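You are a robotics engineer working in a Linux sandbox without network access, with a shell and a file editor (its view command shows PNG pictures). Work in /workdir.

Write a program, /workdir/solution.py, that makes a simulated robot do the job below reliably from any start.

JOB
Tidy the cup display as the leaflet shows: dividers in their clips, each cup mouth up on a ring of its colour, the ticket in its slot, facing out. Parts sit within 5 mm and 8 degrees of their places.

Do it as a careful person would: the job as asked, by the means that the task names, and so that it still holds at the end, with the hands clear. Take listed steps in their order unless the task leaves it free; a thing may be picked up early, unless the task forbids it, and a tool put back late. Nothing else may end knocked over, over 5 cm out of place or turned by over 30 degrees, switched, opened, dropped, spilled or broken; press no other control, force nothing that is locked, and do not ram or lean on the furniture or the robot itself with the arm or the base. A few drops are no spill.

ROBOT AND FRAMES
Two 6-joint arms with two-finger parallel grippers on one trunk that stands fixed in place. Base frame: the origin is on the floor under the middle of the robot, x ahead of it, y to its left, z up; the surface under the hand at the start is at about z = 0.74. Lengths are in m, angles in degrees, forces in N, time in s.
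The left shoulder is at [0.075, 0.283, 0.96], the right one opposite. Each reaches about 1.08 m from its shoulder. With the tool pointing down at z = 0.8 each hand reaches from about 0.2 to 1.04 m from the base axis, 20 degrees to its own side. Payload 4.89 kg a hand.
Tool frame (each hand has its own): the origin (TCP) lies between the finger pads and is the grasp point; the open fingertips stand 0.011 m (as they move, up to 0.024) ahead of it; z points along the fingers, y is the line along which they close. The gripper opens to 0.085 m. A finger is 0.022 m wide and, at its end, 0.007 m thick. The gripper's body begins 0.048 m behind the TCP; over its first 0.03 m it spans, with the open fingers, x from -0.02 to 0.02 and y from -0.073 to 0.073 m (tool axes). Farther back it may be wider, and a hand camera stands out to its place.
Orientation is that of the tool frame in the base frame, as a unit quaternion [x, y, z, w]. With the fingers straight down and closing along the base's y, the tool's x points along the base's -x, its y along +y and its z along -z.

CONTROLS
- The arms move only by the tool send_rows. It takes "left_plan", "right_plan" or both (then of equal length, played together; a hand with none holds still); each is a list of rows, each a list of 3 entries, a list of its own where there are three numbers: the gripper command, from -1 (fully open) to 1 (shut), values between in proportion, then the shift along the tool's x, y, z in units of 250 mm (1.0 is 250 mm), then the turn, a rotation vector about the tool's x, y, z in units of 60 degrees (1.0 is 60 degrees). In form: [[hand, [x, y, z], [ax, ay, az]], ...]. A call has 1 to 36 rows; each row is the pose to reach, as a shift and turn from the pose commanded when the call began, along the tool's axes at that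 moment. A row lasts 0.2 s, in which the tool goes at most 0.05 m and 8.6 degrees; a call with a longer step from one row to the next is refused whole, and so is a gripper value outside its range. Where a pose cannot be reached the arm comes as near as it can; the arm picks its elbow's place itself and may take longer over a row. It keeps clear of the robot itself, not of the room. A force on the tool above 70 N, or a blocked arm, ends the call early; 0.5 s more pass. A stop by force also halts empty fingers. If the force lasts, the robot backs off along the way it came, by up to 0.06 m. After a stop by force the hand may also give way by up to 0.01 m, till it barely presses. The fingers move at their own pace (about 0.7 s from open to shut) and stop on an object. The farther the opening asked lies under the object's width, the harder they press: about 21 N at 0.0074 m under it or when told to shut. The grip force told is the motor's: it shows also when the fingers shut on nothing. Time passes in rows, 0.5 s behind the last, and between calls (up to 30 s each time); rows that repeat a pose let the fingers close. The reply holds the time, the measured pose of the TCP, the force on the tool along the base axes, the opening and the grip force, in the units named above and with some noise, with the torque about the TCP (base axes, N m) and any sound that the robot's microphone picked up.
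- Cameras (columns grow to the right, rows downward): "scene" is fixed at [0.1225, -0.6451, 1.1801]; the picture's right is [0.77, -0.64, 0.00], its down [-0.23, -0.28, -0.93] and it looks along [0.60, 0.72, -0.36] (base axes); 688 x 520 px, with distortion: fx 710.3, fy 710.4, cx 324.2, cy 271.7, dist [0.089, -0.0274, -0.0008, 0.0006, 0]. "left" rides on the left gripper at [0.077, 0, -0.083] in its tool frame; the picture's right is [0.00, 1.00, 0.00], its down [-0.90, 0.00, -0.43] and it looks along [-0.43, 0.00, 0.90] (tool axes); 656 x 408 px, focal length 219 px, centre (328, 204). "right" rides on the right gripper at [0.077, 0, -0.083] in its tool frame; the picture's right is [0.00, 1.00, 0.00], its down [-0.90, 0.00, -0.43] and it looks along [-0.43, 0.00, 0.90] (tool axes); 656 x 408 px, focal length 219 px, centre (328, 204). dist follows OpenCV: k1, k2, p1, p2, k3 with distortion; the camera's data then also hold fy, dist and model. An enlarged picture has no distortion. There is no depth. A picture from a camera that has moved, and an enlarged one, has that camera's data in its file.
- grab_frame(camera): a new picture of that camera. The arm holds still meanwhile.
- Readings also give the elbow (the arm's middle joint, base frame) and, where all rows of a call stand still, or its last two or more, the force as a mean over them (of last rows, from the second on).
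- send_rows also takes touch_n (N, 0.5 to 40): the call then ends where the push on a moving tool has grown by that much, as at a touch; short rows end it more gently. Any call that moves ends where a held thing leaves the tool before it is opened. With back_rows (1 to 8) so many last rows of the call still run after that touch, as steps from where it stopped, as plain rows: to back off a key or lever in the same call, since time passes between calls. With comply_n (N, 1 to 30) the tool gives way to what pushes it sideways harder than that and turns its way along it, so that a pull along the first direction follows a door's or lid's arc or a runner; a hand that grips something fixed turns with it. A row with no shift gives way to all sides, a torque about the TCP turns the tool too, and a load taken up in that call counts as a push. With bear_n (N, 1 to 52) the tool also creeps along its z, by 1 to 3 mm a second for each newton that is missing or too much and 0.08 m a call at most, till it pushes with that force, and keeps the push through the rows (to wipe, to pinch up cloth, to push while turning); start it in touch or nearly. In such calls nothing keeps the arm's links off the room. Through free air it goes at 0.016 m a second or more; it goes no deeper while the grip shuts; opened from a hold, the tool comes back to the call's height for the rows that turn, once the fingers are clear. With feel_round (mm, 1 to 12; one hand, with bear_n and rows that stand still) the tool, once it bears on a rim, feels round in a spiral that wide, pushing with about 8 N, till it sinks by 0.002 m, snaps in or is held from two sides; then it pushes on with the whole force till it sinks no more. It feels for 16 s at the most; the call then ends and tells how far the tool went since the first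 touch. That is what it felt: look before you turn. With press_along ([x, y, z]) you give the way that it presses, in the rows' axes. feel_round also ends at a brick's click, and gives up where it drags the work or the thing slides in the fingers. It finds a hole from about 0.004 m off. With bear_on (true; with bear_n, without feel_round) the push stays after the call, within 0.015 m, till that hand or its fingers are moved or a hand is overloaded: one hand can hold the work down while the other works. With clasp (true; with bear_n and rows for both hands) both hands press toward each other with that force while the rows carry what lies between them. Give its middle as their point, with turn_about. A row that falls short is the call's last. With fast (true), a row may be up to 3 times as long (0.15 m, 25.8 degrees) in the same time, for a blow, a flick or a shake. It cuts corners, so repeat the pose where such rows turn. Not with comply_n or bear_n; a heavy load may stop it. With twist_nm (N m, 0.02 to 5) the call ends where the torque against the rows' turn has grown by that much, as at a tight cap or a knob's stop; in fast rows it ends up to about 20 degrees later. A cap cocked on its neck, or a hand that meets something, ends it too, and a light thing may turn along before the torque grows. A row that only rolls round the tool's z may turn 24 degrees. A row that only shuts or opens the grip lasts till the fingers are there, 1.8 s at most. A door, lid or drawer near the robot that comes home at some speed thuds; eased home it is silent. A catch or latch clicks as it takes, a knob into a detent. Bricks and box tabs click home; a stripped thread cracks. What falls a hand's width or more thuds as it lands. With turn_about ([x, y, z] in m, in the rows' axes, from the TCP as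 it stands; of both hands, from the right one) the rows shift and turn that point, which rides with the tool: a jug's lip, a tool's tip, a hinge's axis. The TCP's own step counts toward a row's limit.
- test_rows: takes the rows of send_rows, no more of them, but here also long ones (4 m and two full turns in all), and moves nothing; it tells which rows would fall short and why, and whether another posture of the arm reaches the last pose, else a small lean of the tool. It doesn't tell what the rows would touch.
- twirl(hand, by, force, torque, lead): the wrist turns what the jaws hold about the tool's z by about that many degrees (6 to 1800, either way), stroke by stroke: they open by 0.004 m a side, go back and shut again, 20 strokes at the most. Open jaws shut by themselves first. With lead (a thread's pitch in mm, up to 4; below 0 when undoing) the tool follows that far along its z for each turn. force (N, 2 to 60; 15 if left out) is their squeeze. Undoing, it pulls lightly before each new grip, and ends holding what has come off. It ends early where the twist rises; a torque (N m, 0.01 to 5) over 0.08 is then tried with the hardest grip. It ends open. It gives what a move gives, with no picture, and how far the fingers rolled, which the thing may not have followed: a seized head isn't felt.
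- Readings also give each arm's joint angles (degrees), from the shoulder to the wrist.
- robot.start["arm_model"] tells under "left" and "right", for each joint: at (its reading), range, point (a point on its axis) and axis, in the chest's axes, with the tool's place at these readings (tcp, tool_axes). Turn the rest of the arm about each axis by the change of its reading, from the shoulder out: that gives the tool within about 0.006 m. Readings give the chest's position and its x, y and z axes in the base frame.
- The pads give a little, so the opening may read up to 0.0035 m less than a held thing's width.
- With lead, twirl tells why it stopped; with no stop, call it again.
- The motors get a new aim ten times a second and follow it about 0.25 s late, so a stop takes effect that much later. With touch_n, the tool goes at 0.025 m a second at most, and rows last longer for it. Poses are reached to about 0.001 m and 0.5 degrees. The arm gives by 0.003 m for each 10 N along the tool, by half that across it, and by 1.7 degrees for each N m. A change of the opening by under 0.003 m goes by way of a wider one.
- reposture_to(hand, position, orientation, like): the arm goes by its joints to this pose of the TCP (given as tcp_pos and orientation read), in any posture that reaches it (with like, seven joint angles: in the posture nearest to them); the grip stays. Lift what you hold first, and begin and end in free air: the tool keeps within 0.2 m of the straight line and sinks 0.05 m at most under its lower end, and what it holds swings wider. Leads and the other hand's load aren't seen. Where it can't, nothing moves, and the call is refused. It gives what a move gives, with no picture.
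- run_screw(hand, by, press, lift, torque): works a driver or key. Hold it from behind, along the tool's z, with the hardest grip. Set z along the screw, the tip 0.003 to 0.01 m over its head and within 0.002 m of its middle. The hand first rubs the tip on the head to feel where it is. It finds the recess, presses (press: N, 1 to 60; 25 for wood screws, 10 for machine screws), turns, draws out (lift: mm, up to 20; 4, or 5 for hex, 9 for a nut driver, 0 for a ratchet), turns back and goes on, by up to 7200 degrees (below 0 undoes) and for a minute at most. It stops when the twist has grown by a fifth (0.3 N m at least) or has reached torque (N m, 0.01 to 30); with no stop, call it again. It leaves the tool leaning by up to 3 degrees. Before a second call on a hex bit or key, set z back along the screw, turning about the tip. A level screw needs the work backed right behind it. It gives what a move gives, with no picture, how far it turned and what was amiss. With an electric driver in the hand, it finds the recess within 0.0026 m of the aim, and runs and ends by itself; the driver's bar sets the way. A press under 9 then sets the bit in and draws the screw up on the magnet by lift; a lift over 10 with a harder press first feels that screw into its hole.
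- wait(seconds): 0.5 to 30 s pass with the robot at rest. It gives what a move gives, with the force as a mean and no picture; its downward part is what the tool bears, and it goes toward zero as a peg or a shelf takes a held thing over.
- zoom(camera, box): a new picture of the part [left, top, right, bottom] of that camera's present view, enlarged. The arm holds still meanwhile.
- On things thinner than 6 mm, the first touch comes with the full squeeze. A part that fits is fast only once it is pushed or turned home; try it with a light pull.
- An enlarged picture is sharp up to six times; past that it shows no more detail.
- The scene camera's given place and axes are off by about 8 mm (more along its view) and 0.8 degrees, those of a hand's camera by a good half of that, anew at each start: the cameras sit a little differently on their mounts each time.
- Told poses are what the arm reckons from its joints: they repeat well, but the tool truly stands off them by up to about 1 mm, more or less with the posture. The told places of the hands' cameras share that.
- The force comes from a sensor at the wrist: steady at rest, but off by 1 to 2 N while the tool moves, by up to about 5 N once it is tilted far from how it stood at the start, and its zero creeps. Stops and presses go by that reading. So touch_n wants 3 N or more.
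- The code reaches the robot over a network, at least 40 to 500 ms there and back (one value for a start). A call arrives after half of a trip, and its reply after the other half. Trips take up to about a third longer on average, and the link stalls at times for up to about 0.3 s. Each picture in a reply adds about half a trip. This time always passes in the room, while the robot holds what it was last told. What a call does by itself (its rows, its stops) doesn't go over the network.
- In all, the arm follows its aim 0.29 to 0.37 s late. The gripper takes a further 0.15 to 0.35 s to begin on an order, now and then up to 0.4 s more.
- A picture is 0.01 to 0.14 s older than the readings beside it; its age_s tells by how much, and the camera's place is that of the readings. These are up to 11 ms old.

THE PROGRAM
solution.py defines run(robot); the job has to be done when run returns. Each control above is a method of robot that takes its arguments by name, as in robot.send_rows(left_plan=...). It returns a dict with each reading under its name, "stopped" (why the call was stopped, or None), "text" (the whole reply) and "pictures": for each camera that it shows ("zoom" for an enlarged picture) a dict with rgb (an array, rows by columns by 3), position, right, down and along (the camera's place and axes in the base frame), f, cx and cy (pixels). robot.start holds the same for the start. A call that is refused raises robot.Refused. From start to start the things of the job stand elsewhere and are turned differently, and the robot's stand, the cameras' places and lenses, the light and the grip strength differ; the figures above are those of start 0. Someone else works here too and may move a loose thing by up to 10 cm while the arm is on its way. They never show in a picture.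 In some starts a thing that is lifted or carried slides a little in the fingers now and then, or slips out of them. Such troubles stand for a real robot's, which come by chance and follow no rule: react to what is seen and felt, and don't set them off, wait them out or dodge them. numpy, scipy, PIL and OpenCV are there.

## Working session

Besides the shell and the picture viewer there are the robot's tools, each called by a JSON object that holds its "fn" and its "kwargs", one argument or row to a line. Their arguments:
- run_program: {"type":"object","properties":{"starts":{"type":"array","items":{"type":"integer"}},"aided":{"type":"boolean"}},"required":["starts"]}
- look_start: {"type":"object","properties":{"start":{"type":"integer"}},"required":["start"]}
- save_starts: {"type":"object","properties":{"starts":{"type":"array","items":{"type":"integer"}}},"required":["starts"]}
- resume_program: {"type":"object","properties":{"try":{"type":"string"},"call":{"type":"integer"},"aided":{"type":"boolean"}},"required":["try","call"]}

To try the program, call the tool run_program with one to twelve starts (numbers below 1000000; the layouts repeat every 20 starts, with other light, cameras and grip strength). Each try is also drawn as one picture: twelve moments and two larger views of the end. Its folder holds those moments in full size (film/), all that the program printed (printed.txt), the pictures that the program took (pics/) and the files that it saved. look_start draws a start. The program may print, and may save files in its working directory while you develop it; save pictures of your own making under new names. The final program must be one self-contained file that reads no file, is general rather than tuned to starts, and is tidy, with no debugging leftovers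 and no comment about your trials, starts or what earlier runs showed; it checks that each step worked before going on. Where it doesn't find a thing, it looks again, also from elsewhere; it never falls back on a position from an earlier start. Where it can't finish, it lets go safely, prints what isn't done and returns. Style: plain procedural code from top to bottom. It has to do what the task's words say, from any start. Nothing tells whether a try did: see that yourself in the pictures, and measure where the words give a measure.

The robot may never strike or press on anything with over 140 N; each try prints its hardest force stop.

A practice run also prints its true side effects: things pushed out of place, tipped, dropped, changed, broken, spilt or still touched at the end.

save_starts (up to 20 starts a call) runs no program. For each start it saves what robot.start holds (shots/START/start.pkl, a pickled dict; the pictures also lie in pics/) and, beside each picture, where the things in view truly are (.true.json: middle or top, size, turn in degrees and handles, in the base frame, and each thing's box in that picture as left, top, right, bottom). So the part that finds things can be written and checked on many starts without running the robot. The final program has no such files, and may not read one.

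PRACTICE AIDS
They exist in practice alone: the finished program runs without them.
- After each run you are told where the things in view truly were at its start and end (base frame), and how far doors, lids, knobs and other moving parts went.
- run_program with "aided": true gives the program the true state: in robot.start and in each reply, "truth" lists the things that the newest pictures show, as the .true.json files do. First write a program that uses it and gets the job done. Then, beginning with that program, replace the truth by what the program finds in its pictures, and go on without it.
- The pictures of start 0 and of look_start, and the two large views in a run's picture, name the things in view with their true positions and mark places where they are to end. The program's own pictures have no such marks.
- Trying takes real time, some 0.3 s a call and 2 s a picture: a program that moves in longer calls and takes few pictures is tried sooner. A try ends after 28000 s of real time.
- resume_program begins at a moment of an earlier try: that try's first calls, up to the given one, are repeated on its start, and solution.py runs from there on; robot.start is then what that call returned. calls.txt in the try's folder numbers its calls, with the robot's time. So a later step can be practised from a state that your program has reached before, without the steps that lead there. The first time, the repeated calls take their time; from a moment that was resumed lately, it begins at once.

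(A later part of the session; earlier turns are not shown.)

```bash
cd /workdir; cat src/p2_vision.py
```

```text
# ---------------------------------------------------------------- pictures

def camera(view):
    return view.tool @ CAMERA @ S.mount[view.hand]


def project(view, points):
    """The pixels of points, and how far ahead of the camera they lie."""
    pose = camera(view)
    local = (points - pose[:3, 3]) @ pose[:3, :3]
    depth = np.maximum(local[..., 2], 1e-3)
    return local[..., :2] / depth[..., None] * view.f + view.centre, depth


def pixel(image, pixels):
    rows, columns = image.shape
    return image[np.clip(pixels[..., 1] + 0.5, 0, rows - 1).astype(int),
                 np.clip(pixels[..., 0] + 0.5, 0, columns - 1).astype(int)]


def view_of(hand, picture):
    """A picture as maps of light and of each colour, with the part that the robot leaves free."""
    axes = np.array([picture["right"], picture["down"], picture["along"]]).T
    pose = tool(hand)
    pose[:3, :3] = Rotation.from_matrix(axes @ CAMERA[:3, :3].T).as_matrix()
    view = SimpleNamespace(hand=hand, tool=pose, f=picture["f"], centre=np.array([picture["cx"], picture["cy"]]) - 0.5)
    rgb = cv2.GaussianBlur(picture["rgb"].astype(np.float32) + 1, (0, 0), 0.6)
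    free = np.ones(rgb.shape[:2], np.uint8)
    balls = np.vstack([placed(pose, gripper_balls(opening(hand))[:-4]),
                       robot_balls(OTHER[hand], tool(OTHER[hand]), opening(OTHER[hand]))])
    for centre, depth, radius in zip(*project(view, balls[:, :3]), balls[:, 3]):
        if depth > radius + 0.015 and length(centre - view.centre) < 2.5 * view.f:
            cv2.circle(free, tuple(centre.round().astype(int).tolist()), int((radius + 0.002) / depth * view.f), 0, -1)
    beside = cv2.erode(free, np.ones((61, 61))) == 0
    black = cv2.dilate(np.uint8(beside & (rgb.max(2) < 0.25 * np.percentile(rgb, 80))), np.ones((5, 5)))
    view.free = np.pad(((free > 0) & (black == 0))[3:-3, 3:-3], 3)
    if hand not in S.white:
        plain = rgb[view.free & (rgb.min(2) > 0.7 * rgb.max(2))]
        S.white[hand] = np.median(plain[plain[:, 1] > np.median(plain[:, 1])], axis=0)
    rgb = rgb / S.white[hand]
    hue, saturation, value = cv2.split(cv2.cvtColor(rgb, cv2.COLOR_RGB2HSV))
    view.maps, view.shows = {"light": np.log(rgb.mean(2) + 0.05) * 0.6, "dark": -rgb.min(2)}, {}
    for colour, (middle, spread) in HUES.items():
        match = np.clip((spread - abs(wrapped(hue - middle))) / 5 + 0.5, 0, 1)
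        view.maps[colour] = match * saturation * value
        view.shows[colour] = match * np.clip((saturation - 0.25) / 0.2, 0, 1) * (value > 0.1)
    return view


def look(hand):
    return view_of(hand, S.robot.grab_frame(camera=hand)["pictures"][hand])


def in_sight(view, points, solids=()):
    """Which points lie in the free part of the picture with none of the solids before them."""
    clear = pixel(view.free, project(view, points)[0])
    for solid in solids:
        eye = (camera(view)[:3, 3] - solid.pose[:3, 3]) @ solid.pose[:3, :3]
        rays = (points - solid.pose[:3, 3]) @ solid.pose[:3, :3] - eye + 1e-9
        near, far = (-solid.half - eye) / rays, (solid.half - eye) / rays
        enter, leave = np.minimum(near, far).max(-1), np.maximum(near, far).min(-1)
        clear = clear & ~((enter < leave) & (enter < 0.995) & (leave > 0))
    return clear


# ---------------------------------------------------------------- fitting outlines to edges

def cup_outline(cup, eye):
    """Edges as (map, points, their direction, the side on which the map is lower)."""
    edges = []
    off_axis, cone = length(eye[:2]), cup_radius(eye[2])
    if off_axis - cone > 0.15 * length(eye):
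        span = np.degrees(np.arccos(np.clip(cone / off_axis, -1, 1)))
        heights = np.linspace(-0.02, 0.022, 8)
        for side in (-1, 1):
            out = toward(heading(eye) + side * span)
            edges.append((cup.colour, np.outer(cup_radius(heights), out) + np.outer(heights, UP), UP + 0.1 * out, out))
        out = toward(heading(eye) + np.linspace(-0.75, 0.75, 10) * span)
        overhang = 0.0012 * np.clip(eye[2] / off_axis, 0, 2)
        for height, side in ((CUP_PRINT[0], -1), (CUP_PRINT[1] - overhang, 1)):
            edges.append((cup.colour, out * cup_radius(height) + height * UP, np.cross(UP, out), side * UP))
    if eye[2] - CUP_HALF > 0.35 * length(eye):
        out = toward(np.arange(0, 360, 12))
        edges.append(("light", out * (CUP_RIM - 0.0023) + (CUP_HALF - 0.0008) * UP, np.cross(UP, out), -out))
    return edges


def plate_outline(plate, eye):
    half, axes, edges = PLATE_HALF[plate.kind], np.eye(3), []
    for (a, b), sign_a, sign_b in product(((0, 1), (0, 2), (1, 2)), (-1, 1), (-1, 1)):
        if (sign_a * eye[a] > half[a]) != (sign_b * eye[b] > half[b]):
            along, out = axes[3 - a - b], sign_a * axes[a] + sign_b * axes[b]
            shares = np.linspace(-0.85, 0.85, int(np.clip(along @ half * 800, 2, 20)))
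            edges.append(("red", (out + np.outer(shares, along)) * half, along, out))
    return edges


def shelf_outline(shelf, eye):
    out = toward(np.arange(0, 360, 15))
    return [("dark", ring + out * radius, np.cross(UP, out), side * out)
            for ring in RINGS for radius, side in zip(RING_RADII, (-1, 1))]


def find_edges(view, thing, reach, solids):
    """Seeks the thing's outline within reach of where it is expected.

    Gives the outline's points in the thing's frame, for each the normal of the plane through the
    camera and the edge found, in the camera's frame, and whether an edge was there at all.
    """
    outline = {"cup": cup_outline, "shelf": shelf_outline}.get(thing.kind, plate_outline)
    found = [np.zeros((0, 7))]
    for name, points, along, out in outline(thing, (inverse(thing.pose) @ camera(view))[:3, 3]):
        pixels, depth = project(view, carried(thing.pose, points))
        tangent = unit(project(view, carried(thing.pose, points + 1e-4 * along))[0] - pixels)
        normal = tangent[:, ::-1] * [1, -1]
        normal *= np.sign(((project(view, carried(thing.pose, points + 1e-4 * out))[0] - pixels) * normal).sum(1))[:, None]
        span = float(np.clip(reach * view.f / np.median(depth), 2, 40))
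        offsets = np.arange(-int(2 * span) - 2, int(2 * span) + 3) / 2
        spots = pixels[:, None] + normal[:, None] * offsets[:, None]
        profile = sum(ndimage.map_coordinates(view.maps[name], (spots + side * tangent[:, None]).T[::-1], order=1).T
                      for side in (-1, 0, 1)) / 3
        drop = -ndimage.gaussian_filter1d(profile, 1.2, axis=1, order=1, mode="nearest") * 2
        peaks = (drop[:, 1:-1] > drop[:, :-2]) & (drop[:, 1:-1] >= drop[:, 2:]) & pixel(view.free, spots[:, 1:-1])
        strength = drop[:, 1:-1] * peaks
        best = (strength * np.exp(-(offsets[1:-1] / span) ** 2)).argmax(1)
        before, peak, after = (drop[np.arange(len(best)), best + k] for k in range(3))
        offset = offsets[best + 1] + np.clip((after - before) / (4 * (2 * peak - before - after) + 1e-9), -0.25, 0.25)
        ray = np.c_[(pixels + normal * offset[:, None] - view.centre) / view.f, np.ones(len(best))]
        plane = unit(np.cross(ray, np.c_[tangent, np.zeros(len(best))]))
        there = strength[np.arange(len(best)), best] > 0.02
        found.append(np.c_[points, plane, there][in_sight(view, carried(thing.pose, points), solids)])
    found = np.vstack(found)
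    return found[:, :3], found[:, 3:6], found[:, 6] > 0


def edge_misses(view, pose, points, planes):
    """How far the points lie off their edges, in units of what a picture can tell."""
    local = carried(inverse(camera(view)) @ pose, points)
    return (local * planes).sum(1) / np.hypot(0.0004, 0.5 * local[:, 2] / view.f)


def nudge(values):
    return shift(values[:3]) @ turn(values[3:])


def fit(thing, views, play, solids=(), reaches=(0.009, 0.005, 0.0025), frame=None):
    """Moves the thing's outline onto the edges that the views show.

    play tells how far it may shift along and turn about the axes of the frame, which are the
    base's unless given. Returns the fitted thing, with the share of its outline that was seen.
    """
    thing = SimpleNamespace(**vars(thing))
    frame = shift(thing.pose[:3, 3]) if frame is None else frame
    start, free = inverse(frame) @ thing.pose, np.flatnonzero(play)
    scales = np.diag(play)[free]
    values = np.zeros(len(free))
    for reach in reaches:
        edges = [(view, *find_edges(view, thing, reach, solids)) for view in views]

        def misses(trial):
            pose = frame @ nudge(trial @ scales) @ start
            return np.concatenate([edge_misses(view, pose, points[there], planes[there])
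                                   for view, points, planes, there in edges] + [trial])

        for _ in range(3 if len(free) else 0):
            now = misses(values)
            slopes = np.array([(misses(values + 1e-3 * axis) - now) / 1e-3 for axis in np.eye(len(free))])
            weights = 1 / (1 + (now * 0.002 / reach) ** 2)
            weights[-len(free):] = 1
            values = values - np.linalg.solve(slopes * weights @ slopes.T, slopes * weights @ now)
        thing.pose = frame @ nudge(values @ scales) @ start
    hits = np.concatenate([there & (abs(edge_misses(view, thing.pose, points, planes)) < 2)
                           for view, points, planes, there in edges])
    thing.expected, thing.seen = len(hits), hits.sum() / max(len(hits), 15)
    return thing


# ---------------------------------------------------------------- finding the shelf

def plan_map(view, image, spots):
    """What an image shows at spots of the room, and whether they are in the free part of it."""
    pixels = project(view, spots)[0]
    return pixel(image, pixels), pixel(view.free, pixels)


def search_shelf(view):
    """The shelf by its nine rings, but for which side is its front. None if they don't show."""
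    cell = 0.002
    spots = grid(np.arange(0.2, 1.15, cell), np.arange(-0.6, 0.6, cell), [S.table + FLOOR])[:, :, 0]
    radius = length(grid(np.arange(-15, 16), np.arange(-15, 16))) * cell
    ring = np.float32(np.exp(-((radius - np.mean(RING_RADII)) / 0.003) ** 2))
    shade, free = plan_map(view, view.maps["dark"], spots)
    likeness = np.pad(cv2.matchTemplate(shade, ring, cv2.TM_CCOEFF_NORMED), 15) * free
    likeness = cv2.dilate(likeness, np.ones((3, 3))) * 0.8 + 0.2 * likeness
    best = (0.72, None)
    for yaw in range(-45, 45, 2):
        steps = np.round(carried(about("z", yaw), RINGS)[:, :2] / cell).astype(int)
        total = sum(np.roll(likeness, -step, (0, 1)) for step in steps) / len(RINGS)
        if total.max() > best[0]:
            best = (total.max(), shift(spots[np.unravel_index(total.argmax(), total.shape)]) @ about("z", yaw))
    if best[1] is None:
        return None
    shelf = SimpleNamespace(kind="shelf", pose=best[1], likeness=best[0])
    return fit(shelf, [view], [0.01, 0.01, 0, 0, 0, 3], reaches=(0.006, 0.003))


def face_shelf(views):
    """Turns the shelf's frame by quarters till the ticket's dark holder lies at its front."""
    sides = S.shelf.pose @ about("z", np.arange(4) * 90)
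    holder = grid([SLOT_X - 0.003, SLOT_X + 0.003], np.linspace(-0.03, 0.03, 9), [SLOT_DEPTH]).reshape(-1, 3)
    shades = [plan_map(view, view.maps["dark"], carried(sides, holder)) for view in views]
    darkness = sum(((shade + 1) * free).sum(1) for shade, free in shades) / (sum(free.sum(1) for _, free in shades) + 1e-9)
    S.shelf.pose = sides[darkness.argmax()]


def ring_colours(views):
    circle = toward(np.arange(0, 360, 10)) * np.mean(RING_RADII)
    spots = carried(S.shelf.pose, RINGS[:, None] + circle)
    amounts = [sum(plan_map(view, view.maps[colour] * view.free, spots)[0].sum(1) for view in views) for colour in CUP_COLOURS]
    return [CUP_COLOURS[index] for index in np.argmax(amounts, axis=0)]


def calibrate(views):
    """Finds how the two cameras sit on their mounts, together with the shelf's pose."""
    start, values = S.shelf.pose, np.zeros(16)
    scales = np.array([0.01, 0.01, 0.005, 3] + 2 * [0.005, 0.005, 0.008, 0.7, 0.7, 0.7])

    def adopt(trial):
        real = trial * scales
        S.shelf.pose = start @ shift(real[:3]) @ about("z", real[3])
        S.mount = {"left": nudge(real[4:10]), "right": nudge(real[10:])}

    def misses(trial, edges):
        adopt(trial)
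        return np.concatenate([edge_misses(view, S.shelf.pose, points[there], planes[there])
                               for view, points, planes, there in edges] + [trial])

    for reach in (0.01, 0.008, 0.005, 0.003, 0.002):
        edges = [(view, *find_edges(view, S.shelf, reach, ())) for view in views]
        values = least_squares(misses, values, args=(edges,), loss="soft_l1", f_scale=reach * 300, max_nfev=12).x
        adopt(values)
    S.table = S.shelf.pose[2, 3] - FLOOR
    return np.median(abs(misses(values, edges)))


def shelf_solids():
    return [solid_box(S.shelf.pose, low, high) for low, high in SHELF_PARTS]


# ---------------------------------------------------------------- finding the leaflet

def find_leaflet(views):
    """The leaning plane behind the shelf on which the pictures of all views agree, as a frame at its foot."""
    prints = [cv2.GaussianBlur(view.maps["light"], (0, 0), 2) - cv2.GaussianBlur(view.maps["light"], (0, 0), 6) for view in views]
    x, y = S.shelf.pose[:2, 3]
    sheet = grid([0], np.arange(-0.42, 0.42, 0.005), np.arange(0.08, LEAFLET_LENGTH, 0.005))[0]

    def frame(values):
        return shift([values[0] / 100, y, S.table]) @ about("z", values[1]) @ about("y", values[2])

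    def agreement(values):
        shades, free = np.array([plan_map(view, image, carried(frame(values), sheet)) for view, image in zip(views, prints)]).swapaxes(0, 1)
        shades = np.clip(shades, -0.05, 0.05) * free
        columns = (shades.sum(0) ** 2 - (shades ** 2).sum(0)).sum(1) / ((free.sum(0) ** 2).sum(1) + 50)
        return np.convolve(columns, np.ones(round(LEAFLET_WIDTH / 0.005)), "same")

    foot = max(np.arange(x * 100 + 10, x * 100 + 40, 0.7), key=lambda foot: agreement([foot, 0, 30]).max())
    simplex = np.array([foot, 0, 30]) + np.vstack([np.zeros(3), np.diag([0.5, 2, 2])])
    values = minimize(lambda trial: -agreement(trial).max(), simplex[0], method="Nelder-Mead",
                      options={"initial_simplex": simplex, "maxfev": 60}).x
    middle = sheet[agreement(values).argmax(), 0, 1]
    return frame(values) @ shift([0, middle, 0])


# ---------------------------------------------------------------- finding the dividers and the ticket

def search_plates(kind, views):
    """Thin red plates of this kind that stand in the rack, the best first."""
    cell, half = 0.002, PLATE_HALF[kind]
    top = S.table + RACK_FLOOR + 2 * half[2]
    spots = grid(np.arange(0.3, 1.05, cell), np.arange(-0.7, 0.7, cell), [top - 0.006, top + 0.008])
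    shown, free = np.array([plan_map(view, cv2.dilate(view.shows["red"], np.ones((3, 3))), spots) for view in views]).swapaxes(0, 1)
    red = np.float32((1 - 0.5 * (1 - shown) * free).prod(0) * (free.sum(0) > 1))
    reach = int(half[0] / cell) + 10
    offsets = grid(np.arange(-reach, reach + 1), np.arange(-reach, reach + 1), [0])[:, :, 0] * cell
    yaws, scores = np.arange(-90, 90, 3), []
    for yaw in yaws:
        along, across = abs(offsets @ toward(yaw)), abs(offsets @ toward(yaw + 90))
        line = (along < half[0]) & (across < 0.0015)
        flanks = (along < half[0]) & (abs(across - 0.011) < 0.0015)
        ends = (abs(along - half[0] - 0.01) < 0.007) & (across < 0.0015)
        kernel = line / line.sum() - flanks / flanks.sum() - 0.5 * ends / ends.sum()
        scores.append(cv2.filter2D(red[..., 0], -1, kernel) - cv2.filter2D(red[..., 1], -1, line / line.sum()))
    best, best_yaw, plates = np.max(scores, axis=0), yaws[np.argmax(scores, axis=0)], []
    while best.max() > 0.12 and len(plates) < 4:
        index = np.unravel_index(best.argmax(), best.shape)
        pose = shift([*spots[index][0, :2], top - half[2]]) @ about("z", best_yaw[index])
        plates.append(fit_plate(SimpleNamespace(kind=kind, pose=pose, score=best.max()), views))
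        local = abs(carried(inverse(pose), spots[:, :, 0]))
        best[(local[..., 0] < 2 * half[0]) & (local[..., 1] < 0.025)] = 0
    return plates


def rack_under(plate):
    half = PLATE_HALF[plate.kind]
    foot = shift([*plate.pose[:2, 3], S.table]) @ about("z", heading(plate.pose[:3, 0]))
    return solid_box(foot, [-half[0] - 0.008, -0.008, 0], [half[0] + 0.008, 0.008, 0.026])


def fit_plate(plate, views):
    return fit(plate, views, [0.01, 0.01, 0.0001, 0.5, 0.1, 3], [rack_under(plate)])


# ---------------------------------------------------------------- finding the cups

def resting_poses(floor):
    """A cup upright, upside down, and lying every way round, over the origin."""
    lying = raised(about("z", np.arange(0, 360, 20)) @ about("y", CUP_LYING[0]), CUP_LYING[1])
    return raised(np.concatenate([raised(about("y", [0, 180]), CUP_HALF), lying]), floor)


def cup_likeness(colour, poses, views):
    """How well cups at the poses explain the colour: 1 if it is all over their walls and nowhere beside."""
    out = toward(np.arange(0, 360, 36))
    wall = np.vstack([out * cup_radius(z) + z * UP for z in (-0.019, 0.002, 0.022)])
    normals = np.vstack([out] * 3)
    halo = wall + 0.007 * normals
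    ends = np.vstack([out[::2] * 0.65 * cup_radius(z) + z * UP for z in (-0.034, 0.034)])
    points = carried(poses, np.vstack([wall, halo, ends]))
    sums = np.zeros((2, 2, len(poses)))
    for view in views:
        eye = np.einsum("ni,nij->nj", camera(view)[:3, 3] - poses[:, :3, 3], poses[:, :3, :3])
        facing = unit(eye) @ (normals - 0.1 * UP).T
        weights = np.c_[np.maximum(facing, 0), 0.5 * (abs(facing) < 0.4), unit(eye)[:, 2:] * np.sign(ends[:, 2]) > -0.1]
        pixels = project(view, points)[0]
        others = sum(view.shows[name] for name in HUES if name != colour)
        weights = weights * pixel(view.free & (others < 0.5), pixels) * (0.3 / length(eye))[:, None] ** 2
        shown = pixel(view.shows[colour], pixels) * weights
        for part, columns in enumerate((slice(len(wall)), slice(len(wall), None))):
            sums[part] += shown[:, columns].sum(1), weights[:, columns].sum(1)
    return sums[0, 0] / (sums[0, 1] + 3) - sums[1, 0] / (sums[1, 1] + 3)


def floor_under(spots):
    local = carried(inverse(S.shelf.pose), np.asarray(spots))
    low, high = SHELF_PARTS[0]
    return S.table + FLOOR * ((local[..., :2] > low[:2]) & (local[..., :2] < high[:2])).all(-1)


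def fit_cup(cup, views, obstacles=(), **options):
    """Fits a cup that rests as it did before."""
    upright = abs(cup.pose[2, 2]) > 0.95
    return fit(cup, views, [0.01, 0.01, 0, 0, 0, 0 if upright else 15], obstacles, **options)


def settle_cup(cup, views, obstacles):
    """Fits a cup in any pose, and takes it as at rest on its floor if it very nearly is."""
    cup = fit_cup(cup, views, obstacles, reaches=(0.012, 0.008))
    free = fit(cup, views, [0.01, 0.01, 0.005, 10, 10, 10], obstacles)
    x, y, z = free.pose[:3, 3]
    rests = resting_poses(floor_under([[x, y, z]])[0])[:3]
    rests = shift([x, y, 0]) @ about("z", heading(free.pose[:3, 2])) @ rests
    rest = rests[abs(tilt(rests) - tilt(free.pose)).argmin()]
    if abs(tilt(rest) - tilt(free.pose)) > 7 or abs(rest[2, 3] - z) > 0.004:
        free.pose = shift([x, y, z]) @ about("z", heading(free.pose[:3, 2])) @ about("y", tilt(free.pose))
        return free
    free.pose = rest
    return fit_cup(free, views, obstacles, reaches=(0.004, 0.0025))


def search_cups(colour, views, count, known):
    """Up to count cups of this colour besides the known things."""
    spots = grid(np.arange(0.25, 1.12, 0.009), np.arange(-0.6, 0.7, 0.009), [S.table + 0.022]).reshape(-1, 3)
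    blobs = [cv2.dilate(cv2.erode(view.shows[colour], np.ones((3, 3))), np.ones((9, 9))) for view in views]
    shown, free = np.array([plan_map(view, blob, spots) for view, blob in zip(views, blobs)]).swapaxes(0, 1)
    spots = spots[(shown * free).sum(0) > 0.25 * free.sum(0) + 0.3]
    poses = (shift(np.c_[spots[:, :2], floor_under(spots)])[:, None] @ resting_poses(0)).reshape(-1, 4, 4)
    scores = np.concatenate([cup_likeness(colour, poses[first:first + 4000], views) for first in range(0, len(poses) + 1, 4000)])
    cups = []
    obstacles = shelf_solids() + [solid_of(thing) for thing in known]
    for thing in known:
        scores[distance_to(solid_of(thing), poses[:, :3, 3]) < 0.012] = 0
    while len(cups) < count and scores.max(initial=0) > 0.25:
        near = length(poses[:, :3, 3] - poses[scores.argmax(), :3, 3]) < 0.04
        best = poses[scores.argmax()]
        askew = poses[(scores * near * (abs(poses[:, :3, 2] @ best[:3, 2]) < 0.6)).argmax()]
        flipped = poses[(scores * near * (poses[:, :3, 2] @ best[:3, 2] < -0.85)).argmax()]
        fits = [settle_cup(SimpleNamespace(kind="cup", colour=colour, pose=pose), views, obstacles) for pose in (best, askew, flipped)]
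        cup = max(fits, key=lambda cup: cup.seen + cup_likeness(colour, cup.pose[None], views)[0])
        scores[near] = 0
        if cup.seen > 0.45 and all(length(cup.pose[:3, 3] - other.pose[:3, 3]) > 0.03 for other in cups):
            cups.append(cup)
    return cups
```

```bash
cd /workdir; cat src/p3_plan.py
```

```text
# ---------------------------------------------------------------- getting about

def solids(*left_out):
    """All that the robot has to keep clear of."""
    things = [thing for thing in S.things if not any(thing is other for other in left_out)]
    table = solid_box(np.eye(4), [0.1, -2, 0], [2, 2, S.table])
    return [table] + S.fixed + S.racks + (shelf_solids() if S.shelf else []) + [solid_of(thing) for thing in things]


def route(hand, goal, vias, winding, load, obstacles):
    """A path over the vias that keeps just high enough, with its cost. None if there is none."""
    start, end = tool_values(tool(hand)), tool_values(goal)
    end[5] = start[5] + wrapped(end[5] - start[5]) + 360 * winding
    corners = np.array([start[:2], *vias, end[:2]])
    marks = np.r_[0, np.cumsum(length(np.diff(corners, axis=0)) + 1e-6)]
    count = int(max(marks[-1] / 0.025, length((end - start)[3:]) / 7)) + 2
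    values = np.linspace(start, end, count)
    for axis in (0, 1):
        values[:, axis] = np.interp(np.linspace(0, marks[-1], count), marks, corners[:, axis])
    poses = tool_pose(values)
    if abs(np.diff(posture(hand, poses)[0][:, 5])).max() > 90:
        return None
    lifts = np.arange(0, 0.34, 0.015)
    ladder = raised(poses[:, None], lifts)
    balls = robot_balls(hand, ladder, max(opening(hand), S.width[hand]))
    if load is not None:
        balls = np.concatenate([balls, placed(ladder, load)], -2)
    blocked = clearance(balls, obstacles, 0.02) < 0.016
    if blocked[:, -1].any():
        return None
    needed = (blocked * (lifts + 0.015)).max(1)
    tops = ndimage.maximum_filter1d(needed, 3)
    order = np.arange(count)
    tops = (tops - 0.02 * abs(order[:, None] - order)).max(1)
    poses = raised(poses, tops)
    if not reaches(hand, poses, -4)[1:].all() or gap_between_arms(hand, poses[1:]).min() < 0.01:
        return None
    return count * 0.025 + tops.sum() * 0.4, poses


def best_route(hand, goal, load=None, left_out=()):
    obstacles = solids(*left_out)
    middle = (tool(hand)[:2, 3] + goal[:2, 3]) / 2
    detours = [[middle + offset] for offset in ([-0.12, 0], [-0.24, 0], [0, 0.15], [0, -0.15], [0.12, 0])]
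    best = None
    for vias in [[]] + detours:
        for winding in (0, 1, -1):
            found = route(hand, goal, vias, winding, load, obstacles)
            if found and (best is None or found[0] < best[0]):
                best = found
        if best and best[1][:, 2, 3].max() < max(tool(hand)[2, 3], goal[2, 3]) + 0.1:
            break
    if best is None:
        raise Trouble(f"the {hand} hand has no free way")
    return best[1]


def travel(hand, goal):
    """Takes the empty hand over all that stands in between to the goal."""
    path = best_route(hand, goal)
    if path[0][2, 3] > tool(hand)[2, 3] + 0.002:
        move(hand, path[0])
    move(hand, *path[1:], path[-1], goal, step=0.045)


def park(hand):
    spot = tool_pose([0.42, 0.5 * SIDE[hand], S.table + 0.27, 0, 0, 0])
    if length(tool(hand)[:3, 3] - spot[:3, 3]) > 0.02:
        travel(hand, spot)


def roomy(hand, poses, left_out=()):
    """Which poses the hand can go to with room to spare."""
    good = reaches(hand, poses, 3) & (gap_between_arms(hand, poses) > 0.03)
    return good & (clearance(robot_balls(hand, poses, S.width[hand]), solids(*left_out)) > 0.02)


def viewpoints(hand, target, distances):
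    """The free poses whose camera has the target clear of the fingers, and from which side each sees it."""
    spin, lean_x, lean_y, aside, distance = grid(np.arange(-180, 180, 30), [-22, 0, 22], [-25, 0, 22],
                                                 [-0.8, -0.4, 0, 0.4, 0.8], distances).reshape(-1, 5).T
    sight = unit(np.c_[np.full_like(aside, -0.14), aside, np.ones_like(aside)])
    poses = shift(target) @ about("z", spin) @ TOOL_DOWN @ about("x", lean_x) @ about("y", lean_y)
    poses = poses @ shift(-CAMERA[:3, 3] - sight * distance[:, None])
    poses = poses[roomy(hand, poses)]
    return poses, unit((poses @ CAMERA)[:, :3, 3] - target)


def look_at(hand, target, sides, distance=0.24):
    """A view of the target from as near to one of the sides as the hand can get."""
    poses, seen_from = viewpoints(hand, target, [distance, 1.25 * distance])
    if not len(poses):
        raise Trouble(f"the {hand} hand can't get a view")
    astray = np.degrees(np.arccos(np.clip(seen_from @ unit(np.array(sides, float)).T, -1, 1))).min(1)
    rolls = abs(posture(hand, poses)[0][:, 5] - posture(hand, tool(hand))[0][5])
    cost = astray + 0.1 * rolls + 0.15 * tilt(poses @ TOOL_DOWN) + 60 * length((poses @ CAMERA)[:, :3, 3] - target)
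    travel(hand, poses[cost.argmin()])
    return look(hand)


# ---------------------------------------------------------------- choosing grasps

def cup_grips(leans):
    """Ways to hold a cup between the fingers, with the tool leaning so far from the cup's mouth."""
    grips = []
    for lean in leans:
        if abs(lean) <= 35:
            holds = [(0.03, depth, CUP_HALF, abs(lean) * 0.02 + cost) for depth, cost in ((0.02, 0), (0.014, 0.8))]
        else:
            holds = [(0.002, 0.0105, 0.002 + min(0.011 / np.sin(np.radians(abs(lean))), 0.016), abs(abs(lean) - 60) * 0.03)]
        for height, depth, widest, cost in holds:
            width = 2 * cup_radius(widest)
            pose = shift(height * UP) @ TOOL_DOWN @ about("y", lean) @ shift((depth - finger_tip(width)) * UP)
            grips.append(SimpleNamespace(pose=pose, cost=cost, open=0.064 if abs(lean) <= 35 else 0.067, shut=width - 0.0065))
    return grips


def plate_grips(kind):
    height, width = {"divider": (0.035, 0.022), "ticket": (0.027, 0.014)}[kind]
    leans = {"divider": (0, -10, 10, -20, 20, -28, 28), "ticket": (0, -10, 10, -20, 20)}[kind]
    return [SimpleNamespace(pose=shift(height * UP) @ TOOL_DOWN @ about("y", lean), cost=abs(lean) * 0.08, open=width, shut=0.0)
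            for lean in leans]


def ease(hand, poses, width, obstacles):
    """How good each pose is to come down to and go up from; -inf where that can't be done."""
    scores = np.full(len(poses), -np.inf)
    good = np.flatnonzero(reaches(hand, poses) & reaches(hand, raised(poses, 0.07)))
    balls = robot_balls(hand, raised(poses[good, None], np.array([0, 0.015, 0.035, 0.06])), width)
    gaps = clearance(balls, obstacles[1:], 0.012).min(1)
    above = (balls[..., 2] - balls[..., 3]).min((1, 2)) > S.table + 0.004
    strain = sum(~reaches(hand, raised(poses[good], 0.07), spare) for spare in (5, 12))
    scores[good] = np.where(above & (gaps > 0.0015), 2.5 * np.log(np.maximum(gaps, 1e-4) / 0.012) - 0.6 * strain, -np.inf)
    return scores


def roll_of(hand, poses):
    return posture(hand, poses)[0][..., 5]


def best_transfer(thing, grips, goals, costs=0, hands=tuple(SIDE)):
    """The best hand, grip and goal to take the thing to one of the goal poses. None if there is none."""
    obstacles = solids(thing)
    spins = np.arange(0, 360, 10) if thing.kind == "cup" and abs(thing.pose[2, 2]) > 0.95 else np.array([0, 180])
    best = None
    for hand, grip in product(hands, grips):
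        holds = about("z", spins) @ grip.pose
        picks = ease(hand, thing.pose @ holds, grip.open, obstacles)
        if picks.max() == -np.inf or (best and picks.max() - grip.cost < best.score):
            continue
        if thing.kind == "ticket":
            puts = np.array([ease(hand, goals @ hold, grip.open, obstacles) for hold in holds])
            rolls = roll_of(hand, goals @ holds[:, None])
        else:
            puts, rolls = ease(hand, goals @ grip.pose, grip.open, obstacles), roll_of(hand, goals @ grip.pose)
        turns = abs(roll_of(hand, thing.pose @ holds)[:, None] - rolls)
        scores = picks[:, None] + puts - costs - grip.cost - 0.006 * turns - 0.002 * abs(rolls)
        pick, put = np.unravel_index(scores.argmax(), scores.shape)
        if scores.max() > (best.score if best else -np.inf):
            best = SimpleNamespace(score=scores.max(), thing=thing, hand=hand, grip=grip, hold=holds[pick], goal=goals[put])
    return best


def spun(poses, step):
    """The poses turned every way about the vertical through each."""
    poses = np.reshape(poses, (-1, 1, 4, 4))
    spots = shift(poses[..., :3, 3])
    return (spots @ about("z", np.arange(0, 360, step)) @ inverse(spots) @ poses).reshape(-1, 4, 4)


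def free_spots(cup, hands, goal):
    """Spots on the table with room all round that the hands reach, and what each costs in way."""
    spots = grid(np.arange(*S.area[0], 0.025), np.arange(*S.area[1], 0.025), [S.table + CUP_HALF]).reshape(-1, 3)
    room = np.min([distance_to(solid, spots) for solid in solids(cup)[1:]], axis=0)
    way = length(spots - cup.pose[:3, 3]) + 0.6 * length(spots - goal[:3, 3])
    costs = 6 * way + 40 * np.maximum(0.1 - room, 0)
    handy = np.any([reaches(hand, raised(shift(spots) @ TOOL_DOWN, 0.1), 10) for hand in hands], axis=0)
    costs[(room < 0.055) | ~handy] = np.inf
    chosen = []
    for index in np.argsort(costs):
        if costs[index] < np.inf and len(chosen) < 10 and (length(spots[chosen] - spots[index]) > 0.07).all():
            chosen.append(index)
    return shift(spots[chosen] * [1, 1, 0]), costs[chosen]


def ease_of_any(hands, goals, grips, cup):
    obstacles = solids(cup)
    return np.max([ease(hand, goals @ grip.pose, grip.open, obstacles) for hand, grip in product(hands, grips)], axis=0)


def plan_cup(cup, goal):
    """The next move of a cup: onto its ring, else upright onto a free spot, else lying onto one."""
    top = cup_grips([0, -10, 10, -20, 20, -30, 30])
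    upright = cup.pose[2, 2] > 0.95
    plan = best_transfer(cup, top, spun(goal, 10)) if upright else None
    if plan:
        plan.final = True
        return plan
    hands = [hand for hand in SIDE if ease_of_any([hand], spun(goal, 10), top, cup).max() > -np.inf]
    spots, costs = free_spots(cup, hands, goal)
    if not len(spots):
        return None
    standing, _, lying = (spun(spots @ rest, 30) for rest in resting_poses(S.table)[:3])
    costs = np.repeat(costs, 12)
    leans = [lean for lean in (60, 53, 67, 46, 74, 82, 90, 100, 112, 124, 136) if abs(lean - tilt(cup.pose)) < 65]
    grips = cup_grips(leans + [-lean for lean in leans]) * (not upright) + top * int(tilt(cup.pose) < 50)
    plan = best_transfer(cup, grips, standing, costs + 4)
    if not plan and not upright:
        plan = best_transfer(cup, grips, lying, costs + 12 - ease_of_any(SIDE, lying, cup_grips([46, -46]), cup))
    if plan:
        plan.final = False
    return plan
```

```bash
cd /workdir; cat src/p4_job.py
```

```text
# ---------------------------------------------------------------- taking stock

def name_of(thing):
    return f"{thing.colour} cup" if thing.kind == "cup" else thing.kind


def things_like(model):
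    return [thing for thing in S.things if name_of(thing) == name_of(model)]


def hiding(thing):
    """What may stand between a camera and the thing."""
    return shelf_solids() + S.racks + [solid_of(other) for other in S.things if other is not thing]


def round_of_views(hand, poses):
    park(OTHER[hand])
    views = []
    for pose in poses[roomy(hand, poses)]:
        travel(hand, pose)
        views.append(look(hand))
    return views


def shelf_views(hand):
    """Views of the shelf that differ much in where the camera is and how it is turned."""
    park(OTHER[hand])
    poses, sides = viewpoints(hand, S.shelf.pose[:3, 3], [0.29])
    spins = np.array([tool_values(pose)[5] for pose in poses])
    handy = (abs(spins) < 95) & (sides[:, 2] > 0.75)
    if handy.sum() < 5:
        raise Trouble(f"the {hand} hand can't get a view of the shelf")
    poses, spins = poses[handy], spins[handy]
    traits = np.c_[poses[:, :3, :3].reshape(-1, 9), 2 * sides[handy]]
    chosen = [sides[handy, 2].argmax()]
    while len(chosen) < 5:
        chosen.append(length(traits[:, None] - traits[chosen]).min(1).argmax())
    return round_of_views(hand, poses[sorted(chosen, key=lambda index: spins[index])])


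def table_views(hand, again=False):
    """Views of the hand's side of the table; again takes them from other places."""
    x, y = S.shelf.pose[:2, 3]
    spots = [(-0.22, 0.1, 0.22, 0), (-0.2, 0.3, 0.22, 0), (0, 0.36, 0.22, 0), (0, 0.1, 0.22, 0), (0.18, 0.3, 0.33, 0)]
    if again:
        spots = [(-0.3, 0.02, 0.25, 0), (-0.1, 0.03, 0.2, 0), (0.03, 0.2, 0.2, 60), (-0.15, 0.45, 0.28, 60), (0.1, 0.45, 0.33, 0)]
    values = [[np.clip(x + ahead, 0.36, 0.83), y + aside * SIDE[hand], S.table + up, 0, 0, spin * SIDE[hand]]
              for ahead, aside, up, spin in spots]
    return round_of_views(hand, tool_pose(values))


def find_shelf():
    """Seeks the shelf in the first pictures, then from other places above the table."""
    views = [view_of(hand, S.robot.start["pictures"][hand]) for hand in SIDE]
    spots = [(x, y) for y in (0, 0.2, -0.2) for x in (0.66, 0.52, 0.78)]
    while True:
        found = [shelf for shelf in map(search_shelf, views) if shelf]
        if found:
            S.shelf = max(found, key=lambda shelf: shelf.likeness)
            face_shelf(views)
            return
        if not spots:
            raise Trouble("the shelf is nowhere to be seen")
        x, y = spots.pop(0)
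        views = round_of_views("left" if y >= 0 else "right", tool_pose([[x, y, S.table + 0.32, 0, 0, 0]]))


def follow_shelf(views):
    """Keeps the shelf's pose up to date by the rings that show. False if they are not where they were."""
    covers = shelf_solids() + [solid_of(thing) for thing in S.things]
    shelf = fit(S.shelf, views, [0.01, 0.01, 0, 0, 0, 2], covers, reaches=(0.004, 0.002))
    if shelf.expected < 60:
        return True
    change = length(carried(shelf.pose, RINGS) - carried(S.shelf.pose, RINGS)).max()
    if shelf.seen > 0.6 and change > 0.002:
        S.shelf = shelf
    return shelf.seen > 0.45


def refit(thing, views):
    """The thing as the views show it near where it was, or None."""
    if thing.kind == "cup":
        found = settle_cup(thing, views, hiding(thing))
    else:
        found = fit(thing, views, [0.005, 0.005, 0.001, 2, 0.5, 2], hiding(thing), reaches=(0.006, 0.004, 0.0025))
    return found if found.seen > 0.5 else None


def take_stock(views):
    """Brings the list of things up to date. Returns whether all of them were found."""
    if not follow_shelf(views):
        found = [shelf for shelf in map(search_shelf, views) if shelf]
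        if found:
            S.shelf = fit(max(found, key=lambda shelf: shelf.likeness), views, [0.01, 0.01, 0, 0, 0, 3])
            face_shelf(views)
    refits = [(thing, refit(thing, views)) for thing in S.things]
    S.things = [thing for thing, found in refits if found]
    for thing, found in refits:
        if found:
            thing.pose = found.pose
    for kind, count, share in (("divider", 2, 0.7), ("ticket", 1, 0.3)):
        known = [thing for thing in S.things if thing.kind == kind]
        for plate in search_plates(kind, views) if len(known) < count else []:
            apart = all(length(plate.pose[:2, 3] - thing.pose[:2, 3]) > 0.02 for thing in S.things)
            if len(known) < count and plate.seen > share and apart:
                known.append(plate)
                S.things.append(plate)
                S.racks.append(rack_under(plate))
    for colour in CUP_COLOURS:
        wanted = S.ring_colours.count(colour) - sum(name_of(thing) == colour + " cup" for thing in S.things)
        if wanted > 0:
            S.things += search_cups(colour, views, wanted, S.things)
    return len(S.things) == len(RINGS) + 3


def look_round(views=()):
    """Takes stock, and where something is missing looks again from elsewhere."""
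    views = list(views) or [view for hand in SIDE for view in table_views(hand)]
    if not take_stock(views):
        take_stock(views + [view for hand in SIDE for view in table_views(hand, again=True)])


def leaning_wall(foot, left, right):
    return solid_box(foot, [-0.002, right, 0], [0.3, left, LEAFLET_LENGTH])


def mark_off(leaflet):
    """Bounds the work by the leaflet and by the parts; whatever lies to either side is to be passed over."""
    spots = np.array([thing.pose[:3, 3] for thing in S.things] + list(carried(S.shelf.pose, 2 * RINGS)))
    low, high = spots.min(0) - 0.07, spots.max(0) + 0.07
    S.area = [(max(low[0] - 0.05, 0.33), leaflet[0, 3]), (low[1] + 0.15, high[1] - 0.05)]
    y = leaflet[1, 3]
    S.fixed = [leaning_wall(leaflet, LEAFLET_WIDTH / 2 + 0.008, -LEAFLET_WIDTH / 2 - 0.008),
               leaning_wall(leaflet, 2, high[1] + 0.04 - y), leaning_wall(leaflet, low[1] - y, -2),
               solid_box(np.eye(4), [0.4, high[1] + 0.04, 0], [2, 2, S.table + 0.13]),
               solid_box(np.eye(4), [0.4, -2, 0], [2, low[1], S.table + 0.13])]


def get_to_know():
    """Finds the shelf, sets the cameras true by it, and finds the leaflet and the parts."""
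    S.fixed = [solid_box(np.eye(4), [0.2, -2, 0], [2, 2, S.table + 0.11])]
    find_shelf()
    S.fixed.append(leaning_wall(shift([S.shelf.pose[0, 3] + 0.13, 0, S.table]) @ about("y", 20), 2, -2))
    close, wide = [], []
    for hand in SIDE:
        close += shelf_views(hand)
        wide += table_views(hand)
    if calibrate(close) > 0.8:
        raise Trouble("the pictures of the shelf don't agree")
    face_shelf(close)
    S.ring_colours = ring_colours(close)
    leaflet = find_leaflet(close + wide)
    look_round(close + wide)
    mark_off(leaflet)


# ---------------------------------------------------------------- where things belong

def places():
    """The places on the shelf in the leaflet's order, step by step."""
    rise = PLATE_HALF["divider"][2]
    clips = [SimpleNamespace(kind="divider", spot=shift([0, y, rise])) for y in (CLIP_Y, -CLIP_Y)]
    rings = [SimpleNamespace(kind="cup", colour=colour, spot=shift(ring + CUP_HALF * UP)) for ring, colour in zip(RINGS, S.ring_colours)]
    slot = SimpleNamespace(kind="ticket", spot=shift([SLOT_X, 0, PLATE_HALF["ticket"][2]]) @ about("z", 90))
    return [clips, rings[:3], rings[3:6], rings[6:], [slot]]


def sits(thing, place):
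    """Whether the thing is at the place, with room for what the cameras can't tell."""
    if name_of(thing) != name_of(place):
        return False
    off = inverse(S.shelf.pose @ place.spot) @ thing.pose
    facing = {"cup": 1, "divider": abs(off[1, 1]), "ticket": off[1, 1]}[thing.kind]
    return length(off[:3, 3]) < 0.0035 and tilt(off) < 6.5 and facing > np.cos(np.radians(6.5))


def open_places():
    """For each step, the places that are still to be filled."""
    return [[place for place in step if not any(sits(thing, place) for thing in S.things)] for step in places()]


def spare_things(place):
    """The things that could fill the place; one that is nearly there already goes before all others."""
    spare = [thing for thing in things_like(place) if not any(sits(thing, other) for step in places() for other in step)]
    goal = (S.shelf.pose @ place.spot)[:3, 3]
    return [thing for thing in spare if length(thing.pose[:3, 3] - goal) < 0.03] or spare


# ---------------------------------------------------------------- picking and placing

def check_scene(view, *left_out):
    """Raises Trouble if something that should show in the view is not there."""
    for thing in S.things:
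        if all(thing is not other for other in left_out) and thing.kind == "cup":
            found = fit(thing, [view], np.zeros(6), hiding(thing), reaches=(0.003,))
            near = length(thing.pose[:3, 3] - camera(view)[:3, 3]) < 0.3
            if near and found.expected > 25 and found.seen < 0.2:
                raise Trouble(f"a {name_of(thing)} is not where it was")


def take(plan):
    """Goes to the thing, looks at it once more, grips it and lifts it a little."""
    thing, hand = plan.thing, plan.hand
    park(OTHER[hand])
    S.width[hand] = plan.grip.open
    travel(hand, raised(thing.pose @ plan.hold, 0.06))
    view = look(hand)
    if thing.kind == "cup":
        found = fit_cup(thing, [view], hiding(thing))
    else:
        found = fit(thing, [view], [0, 0.004, 0, 0, 0, 1], hiding(thing), reaches=(0.005, 0.0025), frame=thing.pose)
    if found.seen < 0.5 or length(found.pose[:3, 3] - thing.pose[:3, 3]) > 0.005:
        raise Trouble(f"the {name_of(thing)} is not where it was")
    check_scene(view, thing)
    thing.pose = found.pose
    pick = thing.pose @ plan.hold
    move(hand, raised(pick, 0.05))
    move(hand, pick, touch_n=6)
    set_fingers(hand, plan.grip.shut)
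    if not gripping(plan):
        raise Trouble(f"the fingers found no {name_of(thing)}")
    plan.hold = inverse(thing.pose) @ tool(hand)
    S.holding = plan
    move(hand, raised(tool(hand), 0.02), step=0.01)


def gripping(plan):
    if plan.thing.kind == "cup":
        return squeeze(plan.hand) > 1.2
    return opening(plan.hand) > 0.0008


def see_held(plan, helper_view=None):
    """Finds how the thing lies in the fingers by now. Returns the hand's view."""
    thing, hand = plan.thing, plan.hand
    view = look(hand)
    thing.pose = tool(hand) @ inverse(plan.hold)
    if thing.kind == "cup":
        found = fit(thing, [view], [0.004, 0.0005, 0.004, 2, 10, 0], reaches=(0.012, 0.008, 0.005, 0.003), frame=tool(hand))
    elif helper_view:
        found = fit(thing, [view, helper_view], [0.004, 0.001, 0.004, 0.3, 4, 0.3], hiding(thing),
                    reaches=(0.014, 0.008, 0.004, 0.002), frame=tool(hand))
    else:
        found = fit(thing, [view], np.zeros(6), reaches=(0.003,))
    if found.seen < 0.25:
        raise Trouble(f"the {name_of(thing)} is no longer seen in the fingers")
    thing.pose = found.pose
    plan.hold = inverse(thing.pose) @ tool(hand)
    return view


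def put_pose(plan):
    """The tool pose that brings the thing to its goal as it now lies in the fingers."""
    thing, hand = plan.thing, plan.hand
    if thing.kind != "cup":
        return plan.goal @ plan.hold
    goals = spun(plan.goal, 5)
    if plan.goal[2, 2] < 0.95:
        goals = np.concatenate([goals, goals @ about("z", 180)])
    poses = goals @ plan.hold
    scores = ease(hand, poses, plan.grip.open, solids(thing))
    scores -= 0.04 * length(rotation_of(inverse(plan.put) @ poses))
    if scores.max() == -np.inf:
        raise Trouble(f"the {name_of(thing)} can't be set down as it lies in the fingers")
    return poses[scores.argmax()]


def carry(plan):
    """Brings what is held to just above its goal."""
    hand = plan.hand
    plan.put = put_pose(plan)
    load = placed(inverse(plan.hold), thing_balls(plan.thing))
    path = best_route(hand, raised(plan.put, 0.018), load, [plan.thing])
    move(hand, path[0], step=0.025)
    move(hand, *path[1:], path[-1], step=0.03)


def let_go(plan):
    """Opens the fingers, draws the hand up and looks at what it left."""
    thing, hand = plan.thing, plan.hand
    thing.pose = tool(hand) @ inverse(plan.hold)
    S.holding = None
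    set_fingers(hand, plan.grip.open)
    move(hand, raised(tool(hand), 0.06), step=0.015)
    return look(hand)


def move_cup(plan):
    cup, hand = plan.thing, plan.hand
    plan.put = plan.goal @ plan.grip.pose
    take(plan)
    see_held(plan)
    carry(plan)
    for _ in range(4):
        view = see_held(plan)
        if plan.final and not follow_shelf([view]):
            raise Trouble("the shelf is not where it was")
        check_scene(view, cup)
        plan.put = put_pose(plan)
        height = tool(hand)[2, 3] - plan.put[2, 3]
        off = inverse(raised(plan.put, height)) @ tool(hand)
        if length(off[:3, 3]) > 0.012 or length(rotation_of(off)) > 12:
            carry(plan)
            continue
        move(hand, raised(plan.put, max(height, 0.006)))
        move(hand, raised(plan.put, 0.006), step=0.015)
        if height < 0.025:
            break
    follow(hand, [raised(plan.put, -0.0003)], touch_n=6)
    view = let_go(plan)
    cup.pose = plan.goal
    found = fit_cup(cup, [view], hiding(cup))
    if found.seen < 0.5:
        raise Trouble(f"the {name_of(cup)} did not stay as it was set down")
    cup.pose = found.pose


def face_views(hand, plate):
    """Views of both faces of a plate."""
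    park(OTHER[hand])
    return [look_at(hand, plate.pose[:3, 3], [0.6 * side * plate.pose[:3, 1] + 0.8 * UP], 0.22) for side in (1, -1)]


def read_ticket(ticket):
    """Looks at both faces and turns the ticket's frame so that its y points out of the printed one."""
    hand = "left" if ticket.pose[1, 3] > 0 else "right"
    views = face_views(hand, ticket)
    found = refit(ticket, views)
    if not found:
        raise Trouble("the ticket is not where it was")
    face = grid(np.linspace(-0.027, 0.027, 28), [0], np.linspace(-0.006, 0.016, 12)).reshape(-1, 3)
    plain = [plan_map(view, view.shows["red"], carried(found.pose, face + [0, 0.002 * side, 0]))[0].mean() for view, side in zip(views, (1, -1))]
    if abs(plain[0] - plain[1]) < 0.1:
        raise Trouble("the ticket's print can't be made out")
    ticket.pose = found.pose @ about("z", 0 if plain[0] < plain[1] else 180)


def move_plate(plan):
    """Carries a divider or the ticket over its place and lowers it in while the other hand watches."""
    plate, hand, helper = plan.thing, plan.hand, OTHER[plan.hand]
    take(plan)
    flip = max((0, 180), key=lambda angle: np.trace(inverse(about("z", angle) @ plan.grip.pose) @ plan.hold))
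    if plate.kind == "divider":
        plan.goal = plan.goal @ about("z", flip)
    see_held(plan)
    carry(plan)
    see_held(plan)
    sides = [0.75 * side * plate.pose[:3, 1] + 0.66 * UP for side in ((1,) if plate.kind == "ticket" else (1, -1))]
    side_view = look_at(helper, plate.pose[:3, 3], sides)
    lip, inside = {"divider": (0.04, 0.01), "ticket": (SLOT_DEPTH, 0.005)}[plate.kind]
    aside = 0.0
    for along in (0, 0, 0.0012, -0.0012, 0.0024, -0.0024, 0.0036, -0.0036):
        for _ in range(3):
            view = see_held(plan, side_view)
            if not follow_shelf([view, side_view]):
                raise Trouble("the shelf is not where it was")
            put = plan.goal @ shift([along, aside, 0]) @ plan.hold
            off = inverse(raised(put, lip + 0.006)) @ tool(hand)
            move(hand, raised(put, max(tool(hand)[2, 3] - put[2, 3], lip + 0.006)), raised(put, lip + 0.006), step=0.015)
            side_view = look(helper)
            if length(off[:3, 3]) < 0.003:
                break
        calm = wrist_force(hand)
        follow(hand, [raised(put, -0.003)], touch_n=7)
        push = (wrist_force(hand) - calm) @ plan.goal[:3, 1]
        print("   insert", along, aside, "left", round(tool(hand)[2, 3] - put[2, 3], 4), wrist_force(hand) - calm)
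        if tool(hand)[2, 3] - put[2, 3] < inside:
            break
        aside += np.clip(push * 0.0002, -0.0008, 0.0008)
        move(hand, raised(put, lip + 0.006), step=0.015)
        side_view = look(helper)
    else:
        raise Trouble(f"the {plate.kind} does not go in")
    view = let_go(plan)
    found = refit(plate, [view, look(helper)])
    if not found:
        raise Trouble(f"the {plate.kind} did not stay in")
    plate.pose = found.pose


def fill_one(step):
    """Makes the next move toward filling one of the step's places."""
    for place in step:
        goal, spare = S.shelf.pose @ place.spot, spare_things(place)
        if place.kind == "cup":
            plans = [plan_cup(cup, goal) for cup in [cup for cup in spare if cup.pose[2, 2] > 0.95]]
            plans = plans if any(plans) else [plan_cup(cup, goal) for cup in spare]
        else:
            for ticket in spare if place.kind == "ticket" else []:
                read_ticket(ticket)
            goals = goal @ about("z", [0] if place.kind == "ticket" else [0, 180])
            plans = [best_transfer(plate, plate_grips(place.kind), goals) for plate in spare]
        if any(plans):
            plan = max(filter(None, plans), key=lambda plan: plan.score)
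            return move_cup(plan) if place.kind == "cup" else move_plate(plan)
    raise Trouble(f"no way was found to bring a {name_of(step[0])} to its place")


def get_clear():
    """Sets down what is still held and lifts both hands."""
    plan = S.holding
    if plan and gripping(plan):
        follow(plan.hand, [raised(tool(plan.hand), -0.15)], touch_n=5)
    S.holding = None
    for hand in SIDE:
        if tool(hand)[2, 3] < S.table + 0.2:
            set_fingers(hand, min(OPEN, opening(hand) + 0.014))
            follow(hand, [raised(tool(hand), S.table + 0.2 - tool(hand)[2, 3])], step=0.02)


def inspect_shelf():
    """Looks the finished shelf over."""
    hand = "left" if S.shelf.pose[1, 3] > 0 else "right"
    park(OTHER[hand])
    sides = [UP] + [S.shelf.pose[:3, :3] @ side for side in ([-0.6, 0.3, 0.8], [-0.6, -0.3, 0.8])]
    views = [look_at(hand, S.shelf.pose[:3, 3] + 0.04 * UP, [side]) for side in sides]
    if not take_stock(views):
        look_round()


def tidy():
    get_to_know()
    troubles = 0
    for _ in range(60):
        try:
            if not any(open_places()):
                inspect_shelf()
            steps = [step for step in open_places() if step]
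            if not steps:
                return
            fill_one(steps[0])
        except Trouble as trouble:
            troubles += 1
            if troubles > 12:
                raise
            print(f"Looking round again: {trouble}.")
            get_clear()
            look_round()


def begin(robot):
    S.robot, S.reading = robot, robot.start
    S.width = {hand: OPEN for hand in SIDE}
    S.mount = {hand: np.eye(4) for hand in SIDE}
    S.white, S.table, S.shelf, S.ring_colours, S.holding = {}, 0.74, None, [], None
    S.things, S.fixed, S.racks = [], [], []


def run(robot):
    begin(robot)
    try:
        tidy()
    except (Trouble, robot.Refused) as trouble:
        print(f"Giving up: {trouble}.")
        get_clear()
    for hand in SIDE:
        park(hand)
    left = [name_of(place) for step in open_places() for place in step]
    print("Not done: " + ", ".join(left) if left else "The display is tidy.")
```

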